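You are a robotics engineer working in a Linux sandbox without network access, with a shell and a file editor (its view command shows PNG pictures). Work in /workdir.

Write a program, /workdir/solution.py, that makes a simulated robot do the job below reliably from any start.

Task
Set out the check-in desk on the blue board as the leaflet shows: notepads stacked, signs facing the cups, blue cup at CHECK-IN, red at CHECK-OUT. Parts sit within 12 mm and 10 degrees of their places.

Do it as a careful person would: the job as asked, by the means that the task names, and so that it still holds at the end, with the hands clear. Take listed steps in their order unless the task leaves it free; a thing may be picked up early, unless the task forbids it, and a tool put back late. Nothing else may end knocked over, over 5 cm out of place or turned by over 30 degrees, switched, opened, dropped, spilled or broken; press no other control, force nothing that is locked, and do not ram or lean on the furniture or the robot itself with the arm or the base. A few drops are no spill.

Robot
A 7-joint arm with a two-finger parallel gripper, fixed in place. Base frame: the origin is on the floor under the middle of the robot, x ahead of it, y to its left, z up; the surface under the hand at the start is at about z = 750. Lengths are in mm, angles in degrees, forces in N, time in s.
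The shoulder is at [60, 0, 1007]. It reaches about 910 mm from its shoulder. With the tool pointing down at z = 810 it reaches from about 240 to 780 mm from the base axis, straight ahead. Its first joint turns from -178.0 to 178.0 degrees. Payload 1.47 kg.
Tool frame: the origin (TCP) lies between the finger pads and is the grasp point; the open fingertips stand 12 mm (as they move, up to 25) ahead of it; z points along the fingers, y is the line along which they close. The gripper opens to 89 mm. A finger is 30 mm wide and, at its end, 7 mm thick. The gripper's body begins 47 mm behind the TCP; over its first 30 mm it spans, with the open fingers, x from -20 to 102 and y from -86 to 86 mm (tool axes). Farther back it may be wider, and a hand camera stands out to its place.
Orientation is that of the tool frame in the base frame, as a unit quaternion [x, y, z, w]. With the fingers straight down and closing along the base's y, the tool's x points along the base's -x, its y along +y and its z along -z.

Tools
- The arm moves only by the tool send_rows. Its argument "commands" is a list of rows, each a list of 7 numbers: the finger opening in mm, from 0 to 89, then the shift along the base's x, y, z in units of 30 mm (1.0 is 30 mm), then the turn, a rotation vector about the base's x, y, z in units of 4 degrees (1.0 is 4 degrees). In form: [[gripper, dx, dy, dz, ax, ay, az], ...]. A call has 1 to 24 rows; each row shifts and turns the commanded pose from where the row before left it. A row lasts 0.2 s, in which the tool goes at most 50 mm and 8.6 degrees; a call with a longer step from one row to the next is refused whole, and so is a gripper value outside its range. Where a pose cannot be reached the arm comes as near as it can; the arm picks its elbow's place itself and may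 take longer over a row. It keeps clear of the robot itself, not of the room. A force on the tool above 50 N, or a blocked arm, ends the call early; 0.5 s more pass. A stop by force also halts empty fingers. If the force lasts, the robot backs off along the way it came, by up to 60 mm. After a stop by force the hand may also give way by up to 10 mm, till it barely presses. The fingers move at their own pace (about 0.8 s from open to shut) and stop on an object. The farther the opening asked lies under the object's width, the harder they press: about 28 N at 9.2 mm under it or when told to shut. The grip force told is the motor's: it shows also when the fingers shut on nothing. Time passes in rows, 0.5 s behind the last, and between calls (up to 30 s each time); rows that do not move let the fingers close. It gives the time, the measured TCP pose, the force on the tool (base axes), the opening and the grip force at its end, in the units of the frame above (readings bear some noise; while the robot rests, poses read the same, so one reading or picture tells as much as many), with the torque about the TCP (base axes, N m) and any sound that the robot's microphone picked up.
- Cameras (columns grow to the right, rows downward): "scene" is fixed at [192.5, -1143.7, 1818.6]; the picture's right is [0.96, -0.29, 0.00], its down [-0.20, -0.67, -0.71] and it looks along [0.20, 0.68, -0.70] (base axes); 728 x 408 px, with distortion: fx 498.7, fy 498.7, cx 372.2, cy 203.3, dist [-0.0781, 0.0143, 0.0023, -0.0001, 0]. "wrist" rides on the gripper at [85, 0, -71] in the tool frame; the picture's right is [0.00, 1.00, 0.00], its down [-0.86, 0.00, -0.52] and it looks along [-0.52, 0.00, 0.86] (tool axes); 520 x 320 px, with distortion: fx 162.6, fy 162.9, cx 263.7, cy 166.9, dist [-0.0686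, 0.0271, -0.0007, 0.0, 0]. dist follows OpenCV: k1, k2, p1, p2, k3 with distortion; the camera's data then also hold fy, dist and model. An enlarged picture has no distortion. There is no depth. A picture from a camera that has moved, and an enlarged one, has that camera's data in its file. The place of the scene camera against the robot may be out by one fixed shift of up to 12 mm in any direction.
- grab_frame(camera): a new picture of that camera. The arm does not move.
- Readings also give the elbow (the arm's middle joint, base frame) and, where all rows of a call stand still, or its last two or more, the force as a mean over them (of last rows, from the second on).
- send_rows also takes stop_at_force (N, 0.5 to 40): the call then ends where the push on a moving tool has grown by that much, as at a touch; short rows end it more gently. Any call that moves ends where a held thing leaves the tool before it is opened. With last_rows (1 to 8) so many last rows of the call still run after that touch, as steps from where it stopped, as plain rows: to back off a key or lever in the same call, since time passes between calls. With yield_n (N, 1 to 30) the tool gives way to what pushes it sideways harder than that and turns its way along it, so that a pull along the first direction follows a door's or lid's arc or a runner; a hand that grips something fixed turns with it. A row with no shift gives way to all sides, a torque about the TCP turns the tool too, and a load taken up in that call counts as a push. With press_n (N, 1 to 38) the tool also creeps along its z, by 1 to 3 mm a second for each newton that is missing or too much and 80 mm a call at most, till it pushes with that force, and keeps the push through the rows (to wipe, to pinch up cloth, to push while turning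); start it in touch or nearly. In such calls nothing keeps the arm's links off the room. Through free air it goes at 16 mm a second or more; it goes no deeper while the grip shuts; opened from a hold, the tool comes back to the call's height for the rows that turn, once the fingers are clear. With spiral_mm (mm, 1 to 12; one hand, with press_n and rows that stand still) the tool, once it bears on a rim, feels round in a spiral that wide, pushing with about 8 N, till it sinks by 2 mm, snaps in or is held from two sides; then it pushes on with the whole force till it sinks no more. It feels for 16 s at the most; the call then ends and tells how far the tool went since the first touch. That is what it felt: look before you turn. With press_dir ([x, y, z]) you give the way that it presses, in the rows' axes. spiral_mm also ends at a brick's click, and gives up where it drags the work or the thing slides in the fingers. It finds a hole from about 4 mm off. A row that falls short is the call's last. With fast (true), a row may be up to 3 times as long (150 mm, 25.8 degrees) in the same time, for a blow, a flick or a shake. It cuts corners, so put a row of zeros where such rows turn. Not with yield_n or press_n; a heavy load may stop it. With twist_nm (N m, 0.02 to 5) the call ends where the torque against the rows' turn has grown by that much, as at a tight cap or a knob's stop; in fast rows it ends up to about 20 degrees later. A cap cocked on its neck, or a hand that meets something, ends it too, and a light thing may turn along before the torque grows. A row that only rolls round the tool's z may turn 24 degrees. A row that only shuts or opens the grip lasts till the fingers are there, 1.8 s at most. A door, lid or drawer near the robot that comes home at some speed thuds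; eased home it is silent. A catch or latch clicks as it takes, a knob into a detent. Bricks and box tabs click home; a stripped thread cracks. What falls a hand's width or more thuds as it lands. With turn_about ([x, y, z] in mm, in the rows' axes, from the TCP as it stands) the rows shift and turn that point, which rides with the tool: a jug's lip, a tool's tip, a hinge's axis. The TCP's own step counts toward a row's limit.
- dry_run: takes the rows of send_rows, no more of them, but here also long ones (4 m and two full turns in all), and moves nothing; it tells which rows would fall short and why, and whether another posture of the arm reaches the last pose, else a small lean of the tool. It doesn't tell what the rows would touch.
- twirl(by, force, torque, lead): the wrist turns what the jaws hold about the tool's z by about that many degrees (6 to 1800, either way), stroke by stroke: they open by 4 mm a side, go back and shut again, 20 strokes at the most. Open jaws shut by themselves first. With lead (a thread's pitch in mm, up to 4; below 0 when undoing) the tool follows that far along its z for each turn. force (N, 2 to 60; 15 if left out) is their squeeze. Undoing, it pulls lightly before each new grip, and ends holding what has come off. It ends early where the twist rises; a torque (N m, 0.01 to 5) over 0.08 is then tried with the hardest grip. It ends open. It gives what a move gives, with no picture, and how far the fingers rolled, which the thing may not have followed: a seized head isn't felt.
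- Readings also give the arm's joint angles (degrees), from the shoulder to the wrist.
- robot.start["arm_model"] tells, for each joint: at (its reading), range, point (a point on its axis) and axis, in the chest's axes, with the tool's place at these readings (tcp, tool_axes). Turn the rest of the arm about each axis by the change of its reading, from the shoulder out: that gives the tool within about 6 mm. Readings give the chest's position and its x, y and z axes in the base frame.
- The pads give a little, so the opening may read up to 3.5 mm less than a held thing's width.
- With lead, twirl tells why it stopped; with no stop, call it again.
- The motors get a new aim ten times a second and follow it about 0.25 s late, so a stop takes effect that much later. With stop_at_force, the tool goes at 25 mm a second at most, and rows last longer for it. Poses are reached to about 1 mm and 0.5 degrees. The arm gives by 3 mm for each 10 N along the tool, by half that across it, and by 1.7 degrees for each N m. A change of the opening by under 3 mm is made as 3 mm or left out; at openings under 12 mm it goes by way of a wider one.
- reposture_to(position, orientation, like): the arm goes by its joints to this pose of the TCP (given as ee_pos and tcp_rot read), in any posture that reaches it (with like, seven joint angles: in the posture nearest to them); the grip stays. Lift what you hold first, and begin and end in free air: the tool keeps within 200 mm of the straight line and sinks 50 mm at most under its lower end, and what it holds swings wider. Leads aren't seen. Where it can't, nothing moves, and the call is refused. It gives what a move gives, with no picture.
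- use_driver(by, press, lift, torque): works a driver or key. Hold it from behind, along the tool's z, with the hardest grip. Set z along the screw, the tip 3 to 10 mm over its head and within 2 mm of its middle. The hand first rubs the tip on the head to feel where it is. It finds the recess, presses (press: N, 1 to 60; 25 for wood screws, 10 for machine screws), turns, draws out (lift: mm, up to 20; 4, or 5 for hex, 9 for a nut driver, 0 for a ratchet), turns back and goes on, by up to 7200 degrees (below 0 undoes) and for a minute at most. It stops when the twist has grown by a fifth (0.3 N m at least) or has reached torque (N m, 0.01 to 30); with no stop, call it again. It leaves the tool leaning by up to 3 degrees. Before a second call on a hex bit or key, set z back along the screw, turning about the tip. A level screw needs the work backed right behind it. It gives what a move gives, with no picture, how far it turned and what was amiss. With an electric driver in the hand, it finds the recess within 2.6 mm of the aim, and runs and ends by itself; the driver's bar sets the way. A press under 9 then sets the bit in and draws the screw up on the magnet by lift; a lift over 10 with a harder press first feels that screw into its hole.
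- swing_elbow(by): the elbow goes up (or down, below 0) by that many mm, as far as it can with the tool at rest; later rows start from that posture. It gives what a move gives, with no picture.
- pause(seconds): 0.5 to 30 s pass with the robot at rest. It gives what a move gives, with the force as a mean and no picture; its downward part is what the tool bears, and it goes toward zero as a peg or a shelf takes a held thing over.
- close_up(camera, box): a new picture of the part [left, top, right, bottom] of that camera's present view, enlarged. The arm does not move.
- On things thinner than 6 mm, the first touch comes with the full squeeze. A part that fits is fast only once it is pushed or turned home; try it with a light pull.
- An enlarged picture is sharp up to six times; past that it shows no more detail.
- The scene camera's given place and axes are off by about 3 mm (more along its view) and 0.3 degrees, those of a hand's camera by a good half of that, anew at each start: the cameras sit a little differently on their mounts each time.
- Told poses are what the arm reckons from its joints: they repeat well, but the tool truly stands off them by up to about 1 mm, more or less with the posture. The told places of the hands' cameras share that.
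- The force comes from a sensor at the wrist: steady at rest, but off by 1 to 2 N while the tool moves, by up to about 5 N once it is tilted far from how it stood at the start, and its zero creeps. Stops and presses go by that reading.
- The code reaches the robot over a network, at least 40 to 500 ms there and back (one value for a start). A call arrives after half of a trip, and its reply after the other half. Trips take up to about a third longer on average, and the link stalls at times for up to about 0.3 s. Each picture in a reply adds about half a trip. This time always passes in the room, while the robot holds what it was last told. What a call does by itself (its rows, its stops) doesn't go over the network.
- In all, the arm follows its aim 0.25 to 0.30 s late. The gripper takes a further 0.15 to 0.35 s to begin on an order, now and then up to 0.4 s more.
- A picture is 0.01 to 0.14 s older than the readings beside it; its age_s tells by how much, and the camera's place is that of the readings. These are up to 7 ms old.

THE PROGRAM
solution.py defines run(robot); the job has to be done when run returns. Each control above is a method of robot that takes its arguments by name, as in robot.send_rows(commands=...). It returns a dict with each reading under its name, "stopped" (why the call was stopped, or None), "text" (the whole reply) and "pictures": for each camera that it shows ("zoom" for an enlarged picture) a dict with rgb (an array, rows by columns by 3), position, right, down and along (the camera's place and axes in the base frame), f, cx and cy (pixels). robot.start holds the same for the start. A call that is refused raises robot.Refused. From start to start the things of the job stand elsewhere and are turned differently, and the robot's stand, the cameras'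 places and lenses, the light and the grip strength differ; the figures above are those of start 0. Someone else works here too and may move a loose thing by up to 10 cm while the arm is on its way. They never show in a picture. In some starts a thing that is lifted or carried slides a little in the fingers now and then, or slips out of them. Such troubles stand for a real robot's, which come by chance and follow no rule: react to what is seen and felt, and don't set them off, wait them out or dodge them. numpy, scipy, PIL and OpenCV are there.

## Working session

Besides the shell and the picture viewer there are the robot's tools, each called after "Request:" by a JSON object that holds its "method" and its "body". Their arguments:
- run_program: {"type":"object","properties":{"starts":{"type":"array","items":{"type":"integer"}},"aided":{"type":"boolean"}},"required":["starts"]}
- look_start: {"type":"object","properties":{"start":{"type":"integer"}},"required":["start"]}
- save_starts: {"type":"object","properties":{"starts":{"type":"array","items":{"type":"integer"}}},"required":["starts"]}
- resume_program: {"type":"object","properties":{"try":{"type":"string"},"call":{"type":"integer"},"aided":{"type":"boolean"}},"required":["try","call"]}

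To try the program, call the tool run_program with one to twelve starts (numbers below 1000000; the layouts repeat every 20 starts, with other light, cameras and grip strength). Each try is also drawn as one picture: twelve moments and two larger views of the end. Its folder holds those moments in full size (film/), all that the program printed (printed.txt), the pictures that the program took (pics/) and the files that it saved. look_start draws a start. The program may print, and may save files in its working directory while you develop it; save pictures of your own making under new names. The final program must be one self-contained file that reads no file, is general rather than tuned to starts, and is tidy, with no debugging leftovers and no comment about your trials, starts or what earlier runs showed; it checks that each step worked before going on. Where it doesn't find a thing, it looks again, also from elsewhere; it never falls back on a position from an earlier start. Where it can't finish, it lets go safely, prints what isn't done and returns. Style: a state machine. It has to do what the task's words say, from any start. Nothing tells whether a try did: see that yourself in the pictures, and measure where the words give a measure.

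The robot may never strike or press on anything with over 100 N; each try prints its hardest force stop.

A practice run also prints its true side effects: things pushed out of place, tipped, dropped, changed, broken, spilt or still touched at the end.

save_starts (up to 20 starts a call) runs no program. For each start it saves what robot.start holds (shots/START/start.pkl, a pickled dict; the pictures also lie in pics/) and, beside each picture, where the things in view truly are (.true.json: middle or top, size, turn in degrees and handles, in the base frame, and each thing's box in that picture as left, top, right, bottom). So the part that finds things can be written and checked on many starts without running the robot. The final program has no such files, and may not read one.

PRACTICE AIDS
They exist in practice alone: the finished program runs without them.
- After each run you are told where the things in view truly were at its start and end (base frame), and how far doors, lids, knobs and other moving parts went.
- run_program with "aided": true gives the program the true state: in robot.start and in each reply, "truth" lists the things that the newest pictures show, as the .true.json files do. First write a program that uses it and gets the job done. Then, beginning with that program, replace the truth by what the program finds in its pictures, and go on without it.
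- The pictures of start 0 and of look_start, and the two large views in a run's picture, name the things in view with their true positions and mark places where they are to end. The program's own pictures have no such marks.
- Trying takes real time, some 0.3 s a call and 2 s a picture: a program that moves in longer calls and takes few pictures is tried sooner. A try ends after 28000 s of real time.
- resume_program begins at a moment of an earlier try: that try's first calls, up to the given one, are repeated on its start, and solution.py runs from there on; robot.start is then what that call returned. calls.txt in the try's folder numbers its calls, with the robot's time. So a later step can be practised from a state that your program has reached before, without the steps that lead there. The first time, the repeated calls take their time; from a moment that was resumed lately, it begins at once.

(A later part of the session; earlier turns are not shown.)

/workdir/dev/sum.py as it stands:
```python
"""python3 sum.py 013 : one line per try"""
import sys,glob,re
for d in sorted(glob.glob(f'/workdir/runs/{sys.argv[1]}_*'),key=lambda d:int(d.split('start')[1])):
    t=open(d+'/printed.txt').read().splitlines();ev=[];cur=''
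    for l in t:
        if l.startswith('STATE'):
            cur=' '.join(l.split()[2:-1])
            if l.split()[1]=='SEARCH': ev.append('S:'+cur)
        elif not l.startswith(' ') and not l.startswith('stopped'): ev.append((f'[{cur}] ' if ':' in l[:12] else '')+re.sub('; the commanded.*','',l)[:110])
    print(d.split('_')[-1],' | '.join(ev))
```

Request:
{"method": "run_program", "body": {"starts": [50,51,52,53,54,55,56,57,58,59,60,61], "aided": true}}

```text
start 50: the program ran to its end; ended at 547 s after 355 calls; force stops 0; side effects: none; picture: runs/013_start50/film.png
truly, at the start (base frame, mm): mesh pen pot middle [520.0, -445.0, 800.0], turned -91.0 degrees; whiteboard eraser middle [525.0, 262.0, 769.0], turned -1.0 degrees; yellow notepad middle [327.0, 338.0, 792.0], turned -89.0 degrees; yellow notepad middle [366.0, -539.0, 792.0], turned -93.0 degrees; hand gel middle [731.0, -261.0, 802.0], turned -84.0 degrees; check-in sign middle [695.0, -456.0, 770.0], turned 159.0 degrees; check-out sign middle [720.0, 231.0, 770.0], turned 1.0 degrees; cup holder middle [723.0, -60.0, 765.0], turned -112.0 degrees; blue paper cup middle [725.0, 73.0, 790.0], turned -115.0 degrees; cup holder middle [743.0, -165.0, 765.0], turned -89.0 degrees; red paper cup middle [725.0, 73.0, 798.0], turned -115.0 degrees; desk board middle [445.0, -100.0, 773.0], turned -90.0 degrees; check-out sign face middle [720.0, 213.0, 793.0], turned to -0.9 degrees (shut -55.0, open 60.0)
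truly, at the end (base frame, mm): mesh pen pot middle [560.0, 98.0, 806.0], turned -35.0 degrees; whiteboard eraser middle [561.0, -301.0, 775.0], turned 0.0 degrees; yellow notepad middle [542.0, -98.0, 788.0], turned -90.0 degrees; yellow notepad middle [542.0, -99.0, 782.0], turned -90.0 degrees; hand gel middle [305.0, -100.0, 808.0], turned -114.0 degrees; check-in sign middle [393.0, 50.0, 756.0], turned -90.0 degrees; check-out sign middle [393.0, -250.0, 756.0], turned -90.0 degrees; cup holder middle [305.0, 49.0, 771.0], turned -95.0 degrees; blue paper cup middle [305.0, 48.0, 800.0], turned -140.0 degrees; cup holder middle [305.0, -250.0, 771.0], turned -91.0 degrees; red paper cup middle [305.0, -250.0, 800.0], turned 163.0 degrees; notepad rest middle [327.0, 338.0, 770.0], turned -89.0 degrees; check-in sign face middle [375.0, 50.0, 779.0], turned to -1.2 degrees (shut -55.0, open 60.0)
truly, parts that move: check-out sign face turns from -55 (shut) to 60 (open) degrees: -0.9 at the start, -10.3 to 5.1 on the way, -1.2 at the end; left notepad cover turns from 0 (shut) to 182 (open) degrees: -0 at the start, -0 to -0 on the way, -0 at the end; right notepad cover turns from 0 (shut) to 182 (open) degrees: -0 at the start, -0 to -0 on the way, -0 at the end; check-in sign face turns from -55 (shut) to 60 (open) degrees: -0.9 at the start, -2.8 to 5 on the way, -1.2 at the end

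start 51: the program ran to its end; ended at 705 s after 425 calls; force stops 0; side effects: none; picture: runs/013_start51/film.png
truly, at the start (base frame, mm): mesh pen pot middle [511.0, -355.0, 800.0], turned -95.0 degrees; whiteboard eraser middle [530.0, 370.0, 769.0], turned 0.0 degrees; yellow notepad middle [350.0, 400.0, 792.0], turned -88.0 degrees; yellow notepad middle [320.0, -447.0, 792.0], turned -96.0 degrees; hand gel middle [704.0, -185.0, 802.0], turned -98.0 degrees; check-in sign middle [725.0, -341.0, 770.0], turned 178.0 degrees; check-out sign middle [721.0, 354.0, 770.0], turned -3.0 degrees; cup holder middle [701.0, 56.0, 765.0], turned -99.0 degrees; blue paper cup middle [716.0, 210.0, 790.0], turned -107.0 degrees; cup holder middle [721.0, -60.0, 765.0], turned -101.0 degrees; red paper cup middle [716.0, 210.0, 798.0], turned -107.0 degrees; desk board middle [445.0, 0.0, 773.0], turned -90.0 degrees
truly, at the end (base frame, mm): mesh pen pot middle [559.0, 197.0, 806.0], turned -34.0 degrees; whiteboard eraser middle [560.0, -201.0, 775.0], turned 0.0 degrees; yellow notepad middle [543.0, 0.0, 782.0], turned -90.0 degrees; yellow notepad middle [543.0, 3.0, 788.0], turned -90.0 degrees; hand gel middle [305.0, 0.0, 808.0], turned -82.0 degrees; check-in sign middle [391.0, 149.0, 756.0], turned -89.0 degrees; check-out sign middle [392.0, -151.0, 756.0], turned -90.0 degrees; cup holder middle [305.0, 150.0, 771.0], turned -73.0 degrees; blue paper cup middle [304.0, 151.0, 800.0], turned -95.0 degrees; cup holder middle [304.0, -151.0, 771.0], turned -127.0 degrees; red paper cup middle [303.0, -151.0, 800.0], turned -158.0 degrees; check-in sign face middle [373.0, 149.0, 779.0], turned to -1.1 degrees (shut -55.0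, open 60.0); notepad rest middle [350.0, 400.0, 770.0], turned -88.0 degrees; right notepad cover middle [543.0, 2.0, 791.0], turned to -0.0 degrees (shut 0.0, open 182.0); desk board middle [445.0, 0.0, 773.0], turned -90.0 degrees
truly, parts that move: left notepad cover turns from 0 (shut) to 182 (open) degrees: -0 at the start, -0 to -0 on the way, -0 at the end; right notepad cover turns from 0 (shut) to 182 (open) degrees: -0 at the start, -0 to -0 on the way, -0 at the end; check-in sign face turns from -55 (shut) to 60 (open) degrees: -0.9 at the start, -2.6 to 5.4 on the way, -1.1 at the end; check-out sign face turns from -55 (shut) to 60 (open) degrees: -0.9 at the start, -2.6 to 5.3 on the way, -1.2 at the end

start 52: the program ran to its end; ended at 650 s after 358 calls; force stops 0; side effects: none; picture: runs/013_start52/film.png
truly, at the start (base frame, mm): mesh pen pot middle [497.0, -548.0, 800.0], turned -91.0 degrees; whiteboard eraser middle [523.0, 154.0, 769.0], turned 11.0 degrees; yellow notepad middle [340.0, 229.0, 792.0], turned -87.0 degrees; yellow notepad middle [342.0, -604.0, 792.0], turned -88.0 degrees; hand gel middle [738.0, -390.0, 802.0], turned -68.0 degrees; check-in sign middle [717.0, -565.0, 770.0], turned -176.0 degrees; check-out sign middle [718.0, 153.0, 770.0], turned -3.0 degrees; cup holder middle [728.0, -147.0, 765.0], turned -110.0 degrees; blue paper cup middle [735.0, -26.0, 790.0], turned -96.0 degrees; cup holder middle [740.0, -255.0, 765.0], turned -109.0 degrees; red paper cup middle [735.0, -26.0, 798.0], turned -96.0 degrees; left notepad cover middle [340.0, 229.0, 795.0], turned to -0.0 degrees (shut 0.0, open 182.0); notepad rest middle [340.0, 229.0, 770.0], turned -87.0 degrees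; check-out sign face middle [716.0, 135.0, 793.0], turned to -0.9 degrees (shut -55.0, open 60.0); sign rest middle [718.0, 153.0, 760.0], turned 176.0 degrees
truly, at the end (base frame, mm): mesh pen pot middle [561.0, 1.0, 806.0], turned -38.0 degrees; whiteboard eraser middle [563.0, -400.0, 775.0], turned 0.0 degrees; yellow notepad middle [542.0, -201.0, 788.0], turned -90.0 degrees; yellow notepad middle [542.0, -200.0, 782.0], turned -90.0 degrees; hand gel middle [306.0, -199.0, 808.0], turned -108.0 degrees; check-in sign middle [394.0, -47.0, 756.0], turned -91.0 degrees; check-out sign middle [394.0, -350.0, 756.0], turned -90.0 degrees; cup holder middle [305.0, -50.0, 771.0], turned -78.0 degrees; blue paper cup middle [306.0, -49.0, 800.0], turned -134.0 degrees; cup holder middle [305.0, -349.0, 771.0], turned -144.0 degrees; red paper cup middle [304.0, -349.0, 800.0], turned -176.0 degrees; notepad rest middle [340.0, 229.0, 770.0], turned -87.0 degrees; check-in sign face middle [376.0, -47.0, 779.0], turned to -1.1 degrees (shut -55.0, open 60.0)
truly, parts that move: left notepad cover turns from 0 (shut) to 182 (open) degrees: -0 at the start, -0 to -0 on the way, -0 at the end; check-out sign face turns from -55 (shut) to 60 (open) degrees: -0.9 at the start, -2.7 to 4.9 on the way, -1.2 at the end; right notepad cover turns from 0 (shut) to 182 (open) degrees: -0 at the start, -0 to -0 on the way, -0 at the end; check-in sign face turns from -55 (shut) to 60 (open) degrees: -0.9 at the start, -2.5 to 5.2 on the way, -1.1 at the end

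start 53: the program ran to its end; ended at 519 s after 347 calls; force stops 0; side effects: none; picture: runs/013_start53/film.png
truly, at the start (base frame, mm): mesh pen pot middle [509.0, -480.0, 800.0], turned -94.0 degrees; whiteboard eraser middle [528.0, 272.0, 769.0], turned -12.0 degrees; yellow notepad middle [327.0, 309.0, 792.0], turned -79.0 degrees; yellow notepad middle [340.0, -535.0, 792.0], turned -89.0 degrees; hand gel middle [722.0, -284.0, 802.0], turned -84.0 degrees; check-in sign middle [711.0, -464.0, 770.0], turned 156.0 degrees; check-out sign middle [732.0, 240.0, 770.0], turned 7.0 degrees; cup holder middle [714.0, -56.0, 765.0], turned -84.0 degrees; blue paper cup middle [711.0, 103.0, 790.0], turned -88.0 degrees; cup holder middle [705.0, -179.0, 765.0], turned -68.0 degrees; red paper cup middle [711.0, 103.0, 798.0], turned -88.0 degrees; desk board middle [445.0, -100.0, 773.0], turned -90.0 degrees; left notepad cover middle [327.0, 308.0, 795.0], turned to -0.0 degrees (shut 0.0, open 182.0); notepad rest middle [327.0, 309.0, 770.0], turned -79.0 degrees; check-out sign face middle [734.0, 222.0, 793.0], turned to -0.9 degrees (shut -55.0, open 60.0)
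truly, at the end (base frame, mm): mesh pen pot middle [560.0, 100.0, 806.0], turned -35.0 degrees; whiteboard eraser middle [560.0, -300.0, 775.0], turned 0.0 degrees; yellow notepad middle [542.0, -101.0, 782.0], turned -90.0 degrees; yellow notepad middle [542.0, -99.0, 788.0], turned -90.0 degrees; hand gel middle [305.0, -100.0, 808.0], turned -114.0 degrees; check-in sign middle [391.0, 49.0, 756.0], turned -89.0 degrees; check-out sign middle [395.0, -252.0, 756.0], turned -90.0 degrees; cup holder middle [304.0, 49.0, 771.0], turned -38.0 degrees; blue paper cup middle [304.0, 49.0, 800.0], turned -84.0 degrees; cup holder middle [306.0, -251.0, 771.0], turned -98.0 degrees; red paper cup middle [306.0, -252.0, 800.0], turned -141.0 degrees; notepad rest middle [327.0, 309.0, 770.0], turned -79.0 degrees; check-in sign face middle [374.0, 48.0, 779.0], turned to -1.2 degrees (shut -55.0, open 60.0)
truly, parts that move: left notepad cover turns from 0 (shut) to 182 (open) degrees: -0 at the start, -0 to -0 on the way, -0 at the end; check-out sign face turns from -55 (shut) to 60 (open) degrees: -0.9 at the start, -2.2 to 5 on the way, -1.3 at the end; right notepad cover turns from 0 (shut) to 182 (open) degrees: -0 at the start, -0 to -0 on the way, -0 at the end; check-in sign face turns from -55 (shut) to 60 (open) degrees: -0.9 at the start, -2.9 to 5 on the way, -1.2 at the end

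start 54: the program ran to its end; ended at 537 s after 329 calls; force stops 0; side effects: none; picture: runs/013_start54/film.png
truly, at the start (base frame, mm): mesh pen pot middle [553.0, -374.0, 800.0], turned -102.0 degrees; whiteboard eraser middle [513.0, 380.0, 769.0], turned 0.0 degrees; yellow notepad middle [323.0, 401.0, 792.0], turned -87.0 degrees; yellow notepad middle [357.0, -417.0, 792.0], turned -92.0 degrees; hand gel middle [729.0, -179.0, 802.0], turned -64.0 degrees; check-in sign middle [736.0, -361.0, 770.0], turned 163.0 degrees; check-out sign middle [716.0, 338.0, 770.0], turned -3.0 degrees; cup holder middle [711.0, 82.0, 765.0], turned -106.0 degrees; blue paper cup middle [714.0, 179.0, 790.0], turned -71.0 degrees; cup holder middle [721.0, -52.0, 765.0], turned -107.0 degrees; red paper cup middle [714.0, 179.0, 798.0], turned -71.0 degrees; desk board middle [445.0, 0.0, 773.0], turned -90.0 degrees
truly, at the end (base frame, mm): mesh pen pot middle [559.0, 201.0, 806.0], turned -44.0 degrees; whiteboard eraser middle [562.0, -200.0, 775.0], turned -1.0 degrees; yellow notepad middle [543.0, 2.0, 782.0], turned -90.0 degrees; yellow notepad middle [542.0, 1.0, 788.0], turned -90.0 degrees; hand gel middle [306.0, 1.0, 808.0], turned 10.0 degrees; check-in sign middle [394.0, 148.0, 756.0], turned -89.0 degrees; check-out sign middle [392.0, -150.0, 756.0], turned -90.0 degrees; cup holder middle [305.0, 150.0, 771.0], turned -81.0 degrees; blue paper cup middle [306.0, 150.0, 800.0], turned -54.0 degrees; cup holder middle [305.0, -149.0, 771.0], turned -135.0 degrees; red paper cup middle [304.0, -148.0, 800.0], turned -117.0 degrees; check-in sign face middle [376.0, 148.0, 779.0], turned to -0.8 degrees (shut -55.0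, open 60.0); notepad rest middle [323.0, 401.0, 770.0], turned -87.0 degrees; desk board middle [445.0, 0.0, 773.0], turned -90.0 degrees; right notepad cover middle [542.0, 0.0, 791.0], turned to -0.0 degrees (shut 0.0, open 182.0); left notepad cover middle [543.0, 1.0, 785.0], turned to -0.0 degrees (shut 0.0, open 182.0)
truly, parts that move: left notepad cover turns from 0 (shut) to 182 (open) degrees: -0 at the start, -0 to -0 on the way, -0 at the end; right notepad cover turns from 0 (shut) to 182 (open) degrees: -0 at the start, -0 to -0 on the way, -0 at the end; check-in sign face turns from -55 (shut) to 60 (open) degrees: -0.9 at the start, -8 to 5.1 on the way, -0.8 at the end; check-out sign face turns from -55 (shut) to 60 (open) degrees: -0.9 at the start, -2.3 to 5.3 on the way, -1.2 at the end

start 55: the program ran to its end; ended at 763 s after 580 calls; force stops 0; side effects: none; picture: runs/013_start55/film.png
truly, at the start (base frame, mm): mesh pen pot middle [512.0, -408.0, 800.0], turned -73.0 degrees; whiteboard eraser middle [528.0, 296.0, 769.0], turned 4.0 degrees; yellow notepad middle [340.0, 378.0, 792.0], turned -83.0 degrees; yellow notepad middle [335.0, -455.0, 792.0], turned -87.0 degrees; hand gel middle [694.0, -207.0, 802.0], turned -92.0 degrees; check-in sign middle [711.0, -393.0, 770.0], turned -166.0 degrees; check-out sign middle [727.0, 298.0, 770.0], turned 11.0 degrees; cup holder middle [701.0, -8.0, 765.0], turned -90.0 degrees; blue paper cup middle [720.0, 126.0, 790.0], turned -101.0 degrees; cup holder middle [700.0, -119.0, 765.0], turned -85.0 degrees; red paper cup middle [720.0, 126.0, 798.0], turned -101.0 degrees; right notepad cover middle [335.0, -456.0, 795.0], turned to -0.0 degrees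 (shut 0.0, open 182.0); check-in sign face middle [707.0, -375.0, 793.0], turned to -0.9 degrees (shut -55.0, open 60.0); desk board middle [445.0, -50.0, 773.0], turned -90.0 degrees; sign rest middle [711.0, -393.0, 760.0], turned 14.0 degrees
truly, at the end (base frame, mm): mesh pen pot middle [560.0, 150.0, 806.0], turned -10.0 degrees; whiteboard eraser middle [560.0, -250.0, 775.0], turned 0.0 degrees; yellow notepad middle [542.0, -48.0, 782.0], turned -90.0 degrees; yellow notepad middle [542.0, -50.0, 788.0], turned -90.0 degrees; hand gel middle [303.0, -51.0, 808.0], turned -89.0 degrees; check-in sign middle [393.0, 100.0, 756.0], turned -90.0 degrees; check-out sign middle [393.0, -199.0, 756.0], turned -90.0 degrees; blue paper cup middle [305.0, 100.0, 800.0], turned -59.0 degrees; cup holder middle [305.0, 100.0, 771.0], turned -46.0 degrees; notepad rest middle [340.0, 378.0, 770.0], turned -83.0 degrees; check-in sign face middle [375.0, 100.0, 779.0], turned to -0.9 degrees (shut -55.0, open 60.0); desk board middle [445.0, -50.0, 773.0], turned -90.0 degrees; right notepad cover middle [542.0, -51.0, 791.0], turned to -0.0 degrees (shut 0.0, open 182.0); left notepad cover middle [542.0, -49.0, 785.0], turned to -0.0 degrees (shut 0.0, open 182.0)
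truly, parts that move: right notepad cover turns from 0 (shut) to 182 (open) degrees: -0 at the start, -0 to -0 on the way, -0 at the end; check-in sign face turns from -55 (shut) to 60 (open) degrees: -0.9 at the start, -2.4 to 5.2 on the way, -0.9 at the end; left notepad cover turns from 0 (shut) to 182 (open) degrees: -0 at the start, -0 to -0 on the way, -0 at the end; check-out sign face turns from -55 (shut) to 60 (open) degrees: -0.9 at the start, -2.4 to 6.1 on the way, -1.6 at the end

start 56: the program ran to its end; ended at 508 s after 328 calls; force stops 0; side effects: none; picture: runs/013_start56/film.png
truly, at the start (base frame, mm): mesh pen pot middle [519.0, -462.0, 800.0], turned -94.0 degrees; whiteboard eraser middle [530.0, 265.0, 769.0], turned 1.0 degrees; yellow notepad middle [321.0, 313.0, 792.0], turned -93.0 degrees; yellow notepad middle [334.0, -505.0, 792.0], turned -92.0 degrees; hand gel middle [738.0, -296.0, 802.0], turned -79.0 degrees; check-in sign middle [741.0, -459.0, 770.0], turned -174.0 degrees; check-out sign middle [719.0, 258.0, 770.0], turned 1.0 degrees; cup holder middle [707.0, -12.0, 765.0], turned -106.0 degrees; blue paper cup middle [716.0, 94.0, 790.0], turned -67.0 degrees; cup holder middle [718.0, -153.0, 765.0], turned -98.0 degrees; red paper cup middle [716.0, 94.0, 798.0], turned -67.0 degrees; desk board middle [445.0, -100.0, 773.0], turned -90.0 degrees; left notepad cover middle [321.0, 312.0, 795.0], turned to -0.0 degrees (shut 0.0, open 182.0)
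truly, at the end (base frame, mm): mesh pen pot middle [559.0, 100.0, 806.0], turned -39.0 degrees; whiteboard eraser middle [561.0, -300.0, 775.0], turned 0.0 degrees; yellow notepad middle [542.0, -101.0, 788.0], turned -90.0 degrees; yellow notepad middle [542.0, -98.0, 782.0], turned -90.0 degrees; hand gel middle [306.0, -97.0, 808.0], turned -138.0 degrees; check-in sign middle [394.0, 49.0, 756.0], turned -89.0 degrees; check-out sign middle [393.0, -246.0, 756.0], turned -90.0 degrees; blue paper cup middle [305.0, 51.0, 800.0], turned -62.0 degrees; cup holder middle [306.0, 51.0, 771.0], turned -74.0 degrees; notepad rest middle [321.0, 313.0, 770.0], turned -93.0 degrees; check-in sign face middle [376.0, 49.0, 779.0], turned to -1.0 degrees (shut -55.0, open 60.0)
truly, parts that move: left notepad cover turns from 0 (shut) to 182 (open) degrees: -0 at the start, -0 to -0 on the way, -0 at the end; right notepad cover turns from 0 (shut) to 182 (open) degrees: -0 at the start, -0 to -0 on the way, -0 at the end; check-out sign face turns from -55 (shut) to 60 (open) degrees: -0.9 at the start, -9.9 to 5 on the way, -1.2 at the end; check-in sign face turns from -55 (shut) to 60 (open) degrees: -0.9 at the start, -2.3 to 5.2 on the way, -1 at the end

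start 57: the program ran to its end; ended at 581 s after 402 calls; force stops 0; side effects: none; picture: runs/013_start57/film.png
truly, at the start (base frame, mm): mesh pen pot middle [513.0, -469.0, 800.0], turned -86.0 degrees; whiteboard eraser middle [511.0, 242.0, 769.0], turned 19.0 degrees; yellow notepad middle [331.0, -529.0, 792.0], turned -77.0 degrees; hand gel middle [737.0, -303.0, 802.0], turned -109.0 degrees; check-in sign middle [704.0, -453.0, 770.0], turned -169.0 degrees; check-out sign middle [718.0, 227.0, 770.0], turned 1.0 degrees; cup holder middle [727.0, -34.0, 765.0], turned -114.0 degrees; blue paper cup middle [708.0, 80.0, 790.0], turned -82.0 degrees; cup holder middle [725.0, -155.0, 765.0], turned -111.0 degrees; red paper cup middle [708.0, 80.0, 798.0], turned -82.0 degrees; left notepad cover middle [325.0, 326.0, 795.0], turned to -0.0 degrees (shut 0.0, open 182.0)
truly, at the end (base frame, mm): mesh pen pot middle [558.0, 98.0, 806.0], turned -27.0 degrees; whiteboard eraser middle [561.0, -300.0, 775.0], turned 0.0 degrees; yellow notepad middle [542.0, -97.0, 788.0], turned -90.0 degrees; yellow notepad middle [542.0, -99.0, 782.0], turned -90.0 degrees; check-in sign middle [391.0, 50.0, 756.0], turned -90.0 degrees; check-out sign middle [393.0, -250.0, 756.0], turned -90.0 degrees; cup holder middle [305.0, 49.0, 771.0], turned -70.0 degrees; blue paper cup middle [304.0, 50.0, 800.0], turned -76.0 degrees; cup holder middle [725.0, -155.0, 765.0], turned -111.0 degrees; red paper cup middle [304.0, 50.0, 808.0], turned -76.0 degrees; notepad rest middle [325.0, 327.0, 770.0], turned -94.0 degrees; check-in sign face middle [373.0, 50.0, 779.0], turned to -1.1 degrees (shut -55.0, open 60.0)
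truly, parts that move: left notepad cover turns from 0 (shut) to 182 (open) degrees: -0 at the start, -0 to -0 on the way, -0 at the end; right notepad cover turns from 0 (shut) to 182 (open) degrees: -0 at the start, -0 to -0 on the way, -0 at the end; check-out sign face turns from -55 (shut) to 60 (open) degrees: -0.9 at the start, -2.4 to 4.9 on the way, -1.4 at the end; check-in sign face turns from -55 (shut) to 60 (open) degrees: -0.9 at the start, -2.4 to 5.3 on the way, -1.1 at the end

start 58: the program ran to its end; ended at 658 s after 428 calls; force stops 0; side effects: none; picture: runs/013_start58/film.png
truly, at the start (base frame, mm): mesh pen pot middle [512.0, -364.0, 800.0], turned -88.0 degrees; whiteboard eraser middle [529.0, 356.0, 769.0], turned 9.0 degrees; yellow notepad middle [343.0, 427.0, 792.0], turned -93.0 degrees; yellow notepad middle [322.0, -445.0, 792.0], turned -75.0 degrees; hand gel middle [723.0, -160.0, 802.0], turned -112.0 degrees; check-in sign middle [698.0, -354.0, 770.0], turned 160.0 degrees; check-out sign middle [734.0, 346.0, 770.0], turned -7.0 degrees; cup holder middle [744.0, 88.0, 765.0], turned -80.0 degrees; blue paper cup middle [737.0, 190.0, 790.0], turned -75.0 degrees; cup holder middle [744.0, -66.0, 765.0], turned -92.0 degrees; red paper cup middle [737.0, 190.0, 798.0], turned -75.0 degrees; desk board middle [445.0, 0.0, 773.0], turned -90.0 degrees; right notepad cover middle [322.0, -445.0, 795.0], turned to -0.0 degrees (shut 0.0, open 182.0); notepad rest middle [322.0, -445.0, 770.0], turned -75.0 degrees; check-in sign face middle [704.0, -337.0, 793.0], turned to -0.9 degrees (shut -55.0, open 60.0); sign rest middle [698.0, -354.0, 760.0], turned -19.0 degrees
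truly, at the end (base frame, mm): mesh pen pot middle [560.0, 198.0, 806.0], turned -26.0 degrees; whiteboard eraser middle [561.0, -200.0, 775.0], turned 0.0 degrees; yellow notepad middle [543.0, 1.0, 782.0], turned -90.0 degrees; yellow notepad middle [543.0, -1.0, 788.0], turned -90.0 degrees; hand gel middle [305.0, 1.0, 808.0], turned -38.0 degrees; check-in sign middle [394.0, 150.0, 756.0], turned -90.0 degrees; check-out sign middle [391.0, -149.0, 756.0], turned -90.0 degrees; cup holder middle [306.0, 149.0, 771.0], turned -112.0 degrees; blue paper cup middle [305.0, 150.0, 800.0], turned -60.0 degrees; cup holder middle [744.0, -66.0, 765.0], turned -92.0 degrees; red paper cup middle [306.0, 150.0, 808.0], turned -60.0 degrees; check-in sign face middle [376.0, 150.0, 779.0], turned to -1.4 degrees (shut -55.0, open 60.0); notepad rest middle [343.0, 427.0, 770.0], turned -93.0 degrees; desk board middle [445.0, 0.0, 773.0], turned -90.0 degrees; right notepad cover middle [543.0, -2.0, 791.0], turned to -0.0 degrees (shut 0.0, open 182.0); left notepad cover middle [543.0, 0.0, 785.0], turned to -0.0 degrees (shut 0.0, open 182.0)
truly, parts that move: right notepad cover turns from 0 (shut) to 182 (open) degrees: -0 at the start, -0 to -0 on the way, -0 at the end; check-in sign face turns from -55 (shut) to 60 (open) degrees: -0.9 at the start, -2.5 to 5 on the way, -1.4 at the end; left notepad cover turns from 0 (shut) to 182 (open) degrees: -0 at the start, -0 to -0 on the way, -0 at the end; check-out sign face turns from -55 (shut) to 60 (open) degrees: -0.9 at the start, -2.7 to 5.2 on the way, -1.4 at the end

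start 59: the program ran to its end; ended at 643 s after 420 calls; force stops 0; side effects: none; picture: runs/013_start59/film.png
truly, at the start (base frame, mm): mesh pen pot middle [527.0, -370.0, 800.0], turned -90.0 degrees; whiteboard eraser middle [527.0, 373.0, 769.0], turned 11.0 degrees; yellow notepad middle [331.0, 400.0, 792.0], turned -90.0 degrees; yellow notepad middle [362.0, -441.0, 792.0], turned -85.0 degrees; hand gel middle [741.0, -179.0, 802.0], turned -115.0 degrees; check-in sign middle [702.0, -336.0, 770.0], turned 175.0 degrees; check-out sign middle [736.0, 342.0, 770.0], turned 2.0 degrees; cup holder middle [728.0, 71.0, 765.0], turned -98.0 degrees; blue paper cup middle [732.0, 219.0, 790.0], turned -104.0 degrees; cup holder middle [707.0, -60.0, 765.0], turned -61.0 degrees; red paper cup middle [732.0, 219.0, 798.0], turned -104.0 degrees; desk board middle [445.0, 0.0, 773.0], turned -90.0 degrees; left notepad cover middle [331.0, 399.0, 795.0], turned to -0.0 degrees (shut 0.0, open 182.0); notepad rest middle [331.0, 400.0, 770.0], turned -90.0 degrees
truly, at the end (base frame, mm): mesh pen pot middle [559.0, 198.0, 806.0], turned -28.0 degrees; whiteboard eraser middle [561.0, -200.0, 775.0], turned 0.0 degrees; yellow notepad middle [543.0, -1.0, 782.0], turned -90.0 degrees; yellow notepad middle [543.0, 0.0, 788.0], turned -90.0 degrees; hand gel middle [305.0, -3.0, 808.0], turned -160.0 degrees; check-in sign middle [395.0, 149.0, 756.0], turned -90.0 degrees; check-out sign middle [391.0, -151.0, 756.0], turned -89.0 degrees; cup holder middle [306.0, 150.0, 771.0], turned -73.0 degrees; blue paper cup middle [306.0, 150.0, 800.0], turned -92.0 degrees; cup holder middle [305.0, -150.0, 771.0], turned -88.0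 degrees; red paper cup middle [305.0, -149.0, 800.0], turned -157.0 degrees; check-in sign face middle [377.0, 149.0, 779.0], turned to -1.1 degrees (shut -55.0, open 60.0); notepad rest middle [331.0, 400.0, 770.0], turned -90.0 degrees; desk board middle [445.0, 0.0, 773.0], turned -90.0 degrees; right notepad cover middle [543.0, -1.0, 791.0], turned to -0.0 degrees (shut 0.0, open 182.0); left notepad cover middle [543.0, -2.0, 785.0], turned to -0.0 degrees (shut 0.0, open 182.0)
truly, parts that move: left notepad cover turns from 0 (shut) to 182 (open) degrees: -0 at the start, -0 to -0 on the way, -0 at the end; right notepad cover turns from 0 (shut) to 182 (open) degrees: -0 at the start, -0 to -0 on the way, -0 at the end; check-in sign face turns from -55 (shut) to 60 (open) degrees: -0.9 at the start, -2.3 to 5 on the way, -1.1 at the end; check-out sign face turns from -55 (shut) to 60 (open) degrees: -0.9 at the start, -8.6 to 6 on the way, -0.4 at the end

start 60: the program ran to its end; ended at 570 s after 429 calls; force stops 0; side effects: none; picture: runs/013_start60/film.png
truly, at the start (base frame, mm): mesh pen pot middle [509.0, -446.0, 800.0], turned -98.0 degrees; whiteboard eraser middle [535.0, 257.0, 769.0], turned -1.0 degrees; yellow notepad middle [321.0, 317.0, 792.0], turned -95.0 degrees; yellow notepad middle [335.0, -530.0, 792.0], turned -93.0 degrees; hand gel middle [715.0, -262.0, 802.0], turned -98.0 degrees; check-in sign middle [737.0, -454.0, 770.0], turned -163.0 degrees; check-out sign middle [729.0, 240.0, 770.0], turned -4.0 degrees; cup holder middle [708.0, -15.0, 765.0], turned -86.0 degrees; blue paper cup middle [706.0, 123.0, 790.0], turned -89.0 degrees; cup holder middle [692.0, -160.0, 765.0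], turned -92.0 degrees; red paper cup middle [706.0, 123.0, 798.0], turned -89.0 degrees; left notepad cover middle [321.0, 316.0, 795.0], turned to -0.0 degrees (shut 0.0, open 182.0); notepad rest middle [321.0, 317.0, 770.0], turned -95.0 degrees; desk board middle [445.0, -100.0, 773.0], turned -90.0 degrees
truly, at the end (base frame, mm): mesh pen pot middle [559.0, 99.0, 806.0], turned -41.0 degrees; whiteboard eraser middle [561.0, -299.0, 775.0], turned 0.0 degrees; yellow notepad middle [543.0, -101.0, 788.0], turned -90.0 degrees; yellow notepad middle [543.0, -103.0, 782.0], turned -90.0 degrees; hand gel middle [305.0, -103.0, 808.0], turned -157.0 degrees; check-in sign middle [392.0, 51.0, 756.0], turned -89.0 degrees; check-out sign middle [392.0, -251.0, 756.0], turned -90.0 degrees; cup holder middle [306.0, 50.0, 771.0], turned -43.0 degrees; blue paper cup middle [305.0, 50.0, 800.0], turned -87.0 degrees; cup holder middle [692.0, -160.0, 765.0], turned -92.0 degrees; red paper cup middle [305.0, 50.0, 808.0], turned -87.0 degrees; notepad rest middle [321.0, 317.0, 770.0], turned -95.0 degrees; check-in sign face middle [374.0, 51.0, 779.0], turned to -1.4 degrees (shut -55.0, open 60.0)
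truly, parts that move: left notepad cover turns from 0 (shut) to 182 (open) degrees: -0 at the start, -0 to -0 on the way, -0 at the end; right notepad cover turns from 0 (shut) to 182 (open) degrees: -0 at the start, -0 to -0 on the way, -0 at the end; check-out sign face turns from -55 (shut) to 60 (open) degrees: -0.9 at the start, -2.7 to 5 on the way, -1.4 at the end; check-in sign face turns from -55 (shut) to 60 (open) degrees: -0.9 at the start, -2.7 to 5.1 on the way, -1.4 at the end

start 61: the program ran to its end; ended at 532 s after 363 calls; force stops 0; side effects: none; picture: runs/013_start61/film.png
truly, at the start (base frame, mm): mesh pen pot middle [538.0, -431.0, 800.0], turned -98.0 degrees; whiteboard eraser middle [530.0, 308.0, 769.0], turned -10.0 degrees; yellow notepad middle [330.0, 396.0, 792.0], turned -87.0 degrees; yellow notepad middle [335.0, -475.0, 792.0], turned -108.0 degrees; hand gel middle [691.0, -204.0, 802.0], turned -81.0 degrees; check-in sign middle [724.0, -413.0, 770.0], turned 178.0 degrees; check-out sign middle [725.0, 311.0, 770.0], turned 6.0 degrees; cup holder middle [721.0, 45.0, 765.0], turned -74.0 degrees; blue paper cup middle [723.0, 180.0, 790.0], turned -71.0 degrees; cup holder middle [714.0, -126.0, 765.0], turned -87.0 degrees; red paper cup middle [723.0, 180.0, 798.0], turned -71.0 degrees; right notepad cover middle [335.0, -475.0, 795.0], turned to -0.0 degrees (shut 0.0, open 182.0); desk board middle [445.0, -50.0, 773.0], turned -90.0 degrees; check-in sign face middle [724.0, -395.0, 793.0], turned to -0.9 degrees (shut -55.0, open 60.0); sign rest middle [724.0, -413.0, 760.0], turned -1.0 degrees
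truly, at the end (base frame, mm): mesh pen pot middle [560.0, 150.0, 806.0], turned -40.0 degrees; whiteboard eraser middle [561.0, -251.0, 775.0], turned 0.0 degrees; yellow notepad middle [330.0, 396.0, 792.0], turned -87.0 degrees; yellow notepad middle [335.0, -475.0, 792.0], turned -108.0 degrees; hand gel middle [306.0, -50.0, 808.0], turned -74.0 degrees; check-in sign middle [394.0, 99.0, 756.0], turned -90.0 degrees; check-out sign middle [393.0, -200.0, 756.0], turned -90.0 degrees; cup holder middle [306.0, 101.0, 771.0], turned -86.0 degrees; blue paper cup middle [307.0, 101.0, 800.0], turned -34.0 degrees; cup holder middle [305.0, -199.0, 771.0], turned -115.0 degrees; red paper cup middle [305.0, -198.0, 800.0], turned -95.0 degrees; left notepad cover middle [330.0, 395.0, 795.0], turned to -0.0 degrees (shut 0.0, open 182.0); check-in sign face middle [376.0, 99.0, 779.0], turned to -1.1 degrees (shut -55.0, open 60.0); desk board middle [445.0, -50.0, 773.0], turned -90.0 degrees
truly, parts that move: right notepad cover turns from 0 (shut) to 182 (open) degrees: -0 at the start, -0 to -0 on the way, -0 at the end; check-in sign face turns from -55 (shut) to 60 (open) degrees: -0.9 at the start, -2.4 to 5.3 on the way, -1.1 at the end; left notepad cover turns from 0 (shut) to 182 (open) degrees: -0 at the start, -0 to -0 on the way, -0 at the end; check-out sign face turns from -55 (shut) to 60 (open) degrees: -0.9 at the start, -12.2 to 5.2 on the way, -1.2 at the end
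```

```bash
cd /workdir; wc -l src/*.py; cd dev; python3 sum.py 013
```

```text
  362 src/a_core.py
  271 src/b_plan.py
  156 src/c_see.py
  213 src/d_view.py
  186 src/e_find.py
  160 src/f_desk.py
  338 src/g_job.py
 1686 total
start50 [pen pot] take: the pen pot has moved | S:pen pot | The desk is set out. | cpu 57 pictures 115 time 546.1
start51 [CHECK-OUT holder] take: the CHECK-OUT holder has moved | S:CHECK-OUT holder | [CHECK-OUT holder] take: the CHECK-OUT holder has moved | S:CHECK-OUT holder | [CHECK-OUT holder] take: the CHECK-OUT holder has moved | S:CHECK-OUT holder | [CHECK-OUT holder] take: the CHECK-OUT holder has moved | S:CHECK-OUT holder | The desk is set out. | cpu 54 pictures 148 time 703.1
start52 [eraser] take: stopped in row 7: the force on the tool changed by as much as was asked | S:eraser | The desk is set out. | cpu 54 pictures 113 time 648.1
start53 S:pen pot | The desk is set out. | cpu 50 pictures 113 time 518.0
start54 The desk is set out. | cpu 47 pictures 104 time 535.4
start55 [pen pot] take: stopped in row 6: the force on the tool changed by as much as was asked | S:pen pot | [CHECK-OUT sign] carry: stopped in row 14: the held thing left the tool | S:CHECK-OUT sign | [red cup] carry: stopped in row 18: the held thing left the tool | S:red cup | S:red cup | The desk is set out. | cpu 71 pictures 207 time 762.9
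start56 The desk is set out. | cpu 53 pictures 104 time 507.3
start57 [CHECK-OUT holder] take: the CHECK-OUT holder has moved | S:CHECK-OUT holder | [CHECK-OUT holder] take: the CHECK-OUT holder has moved | S:CHECK-OUT holder | [CHECK-OUT holder] take: the CHECK-OUT holder has moved | S:CHECK-OUT holder | [CHECK-OUT holder] take: the CHECK-OUT holder has moved | S:CHECK-OUT holder | [CHECK-OUT holder] take: the CHECK-OUT holder has moved | S:CHECK-OUT holder | Not in place: CHECK-OUT holder, red cup. | cpu 51 pictures 147 time 580.4
start58 [CHECK-IN holder] take: the CHECK-IN holder has moved | S:CHECK-IN holder | [CHECK-OUT holder] take: the CHECK-OUT holder has moved | S:CHECK-OUT holder | [CHECK-OUT holder] take: the CHECK-OUT holder has moved | S:CHECK-OUT holder | [CHECK-OUT holder] take: the CHECK-OUT holder has moved | S:CHECK-OUT holder | [CHECK-OUT holder] take: the CHECK-OUT holder has moved | S:CHECK-OUT holder | [CHECK-OUT holder] take: the CHECK-OUT holder has moved | S:CHECK-OUT holder | Not in place: CHECK-OUT holder, red cup. | cpu 52 pictures 158 time 656.9
start59 [hand gel] take: the hand gel has moved | S:hand gel | [hand gel] take: the hand gel has moved | S:hand gel | [hand gel] take: the hand gel has moved | S:hand gel | [hand gel] take: the hand gel has moved | S:hand gel | The desk is set out. | cpu 74 pictures 148 time 642.4
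start60 [eraser] carry: stopped in row 5: the held thing left the tool | S:eraser | [CHECK-OUT holder] take: the CHECK-OUT holder has moved | S:CHECK-OUT holder | [CHECK-OUT holder] take: the CHECK-OUT holder has moved | S:CHECK-OUT holder | [CHECK-OUT holder] take: the CHECK-OUT holder has moved | S:CHECK-OUT holder | [CHECK-OUT holder] take: the CHECK-OUT holder has moved | S:CHECK-OUT holder | [CHECK-OUT holder] take: the CHECK-OUT holder has moved | S:CHECK-OUT holder | Not in place: CHECK-OUT holder, red cup. | cpu 56 pictures 158 time 569.3
start61 S:lower notepad | S:lower notepad | S:lower notepad | S:lower notepad | S:lower notepad | Not in place: lower notepad, upper notepad. | cpu 48 pictures 137 time 530.6
```

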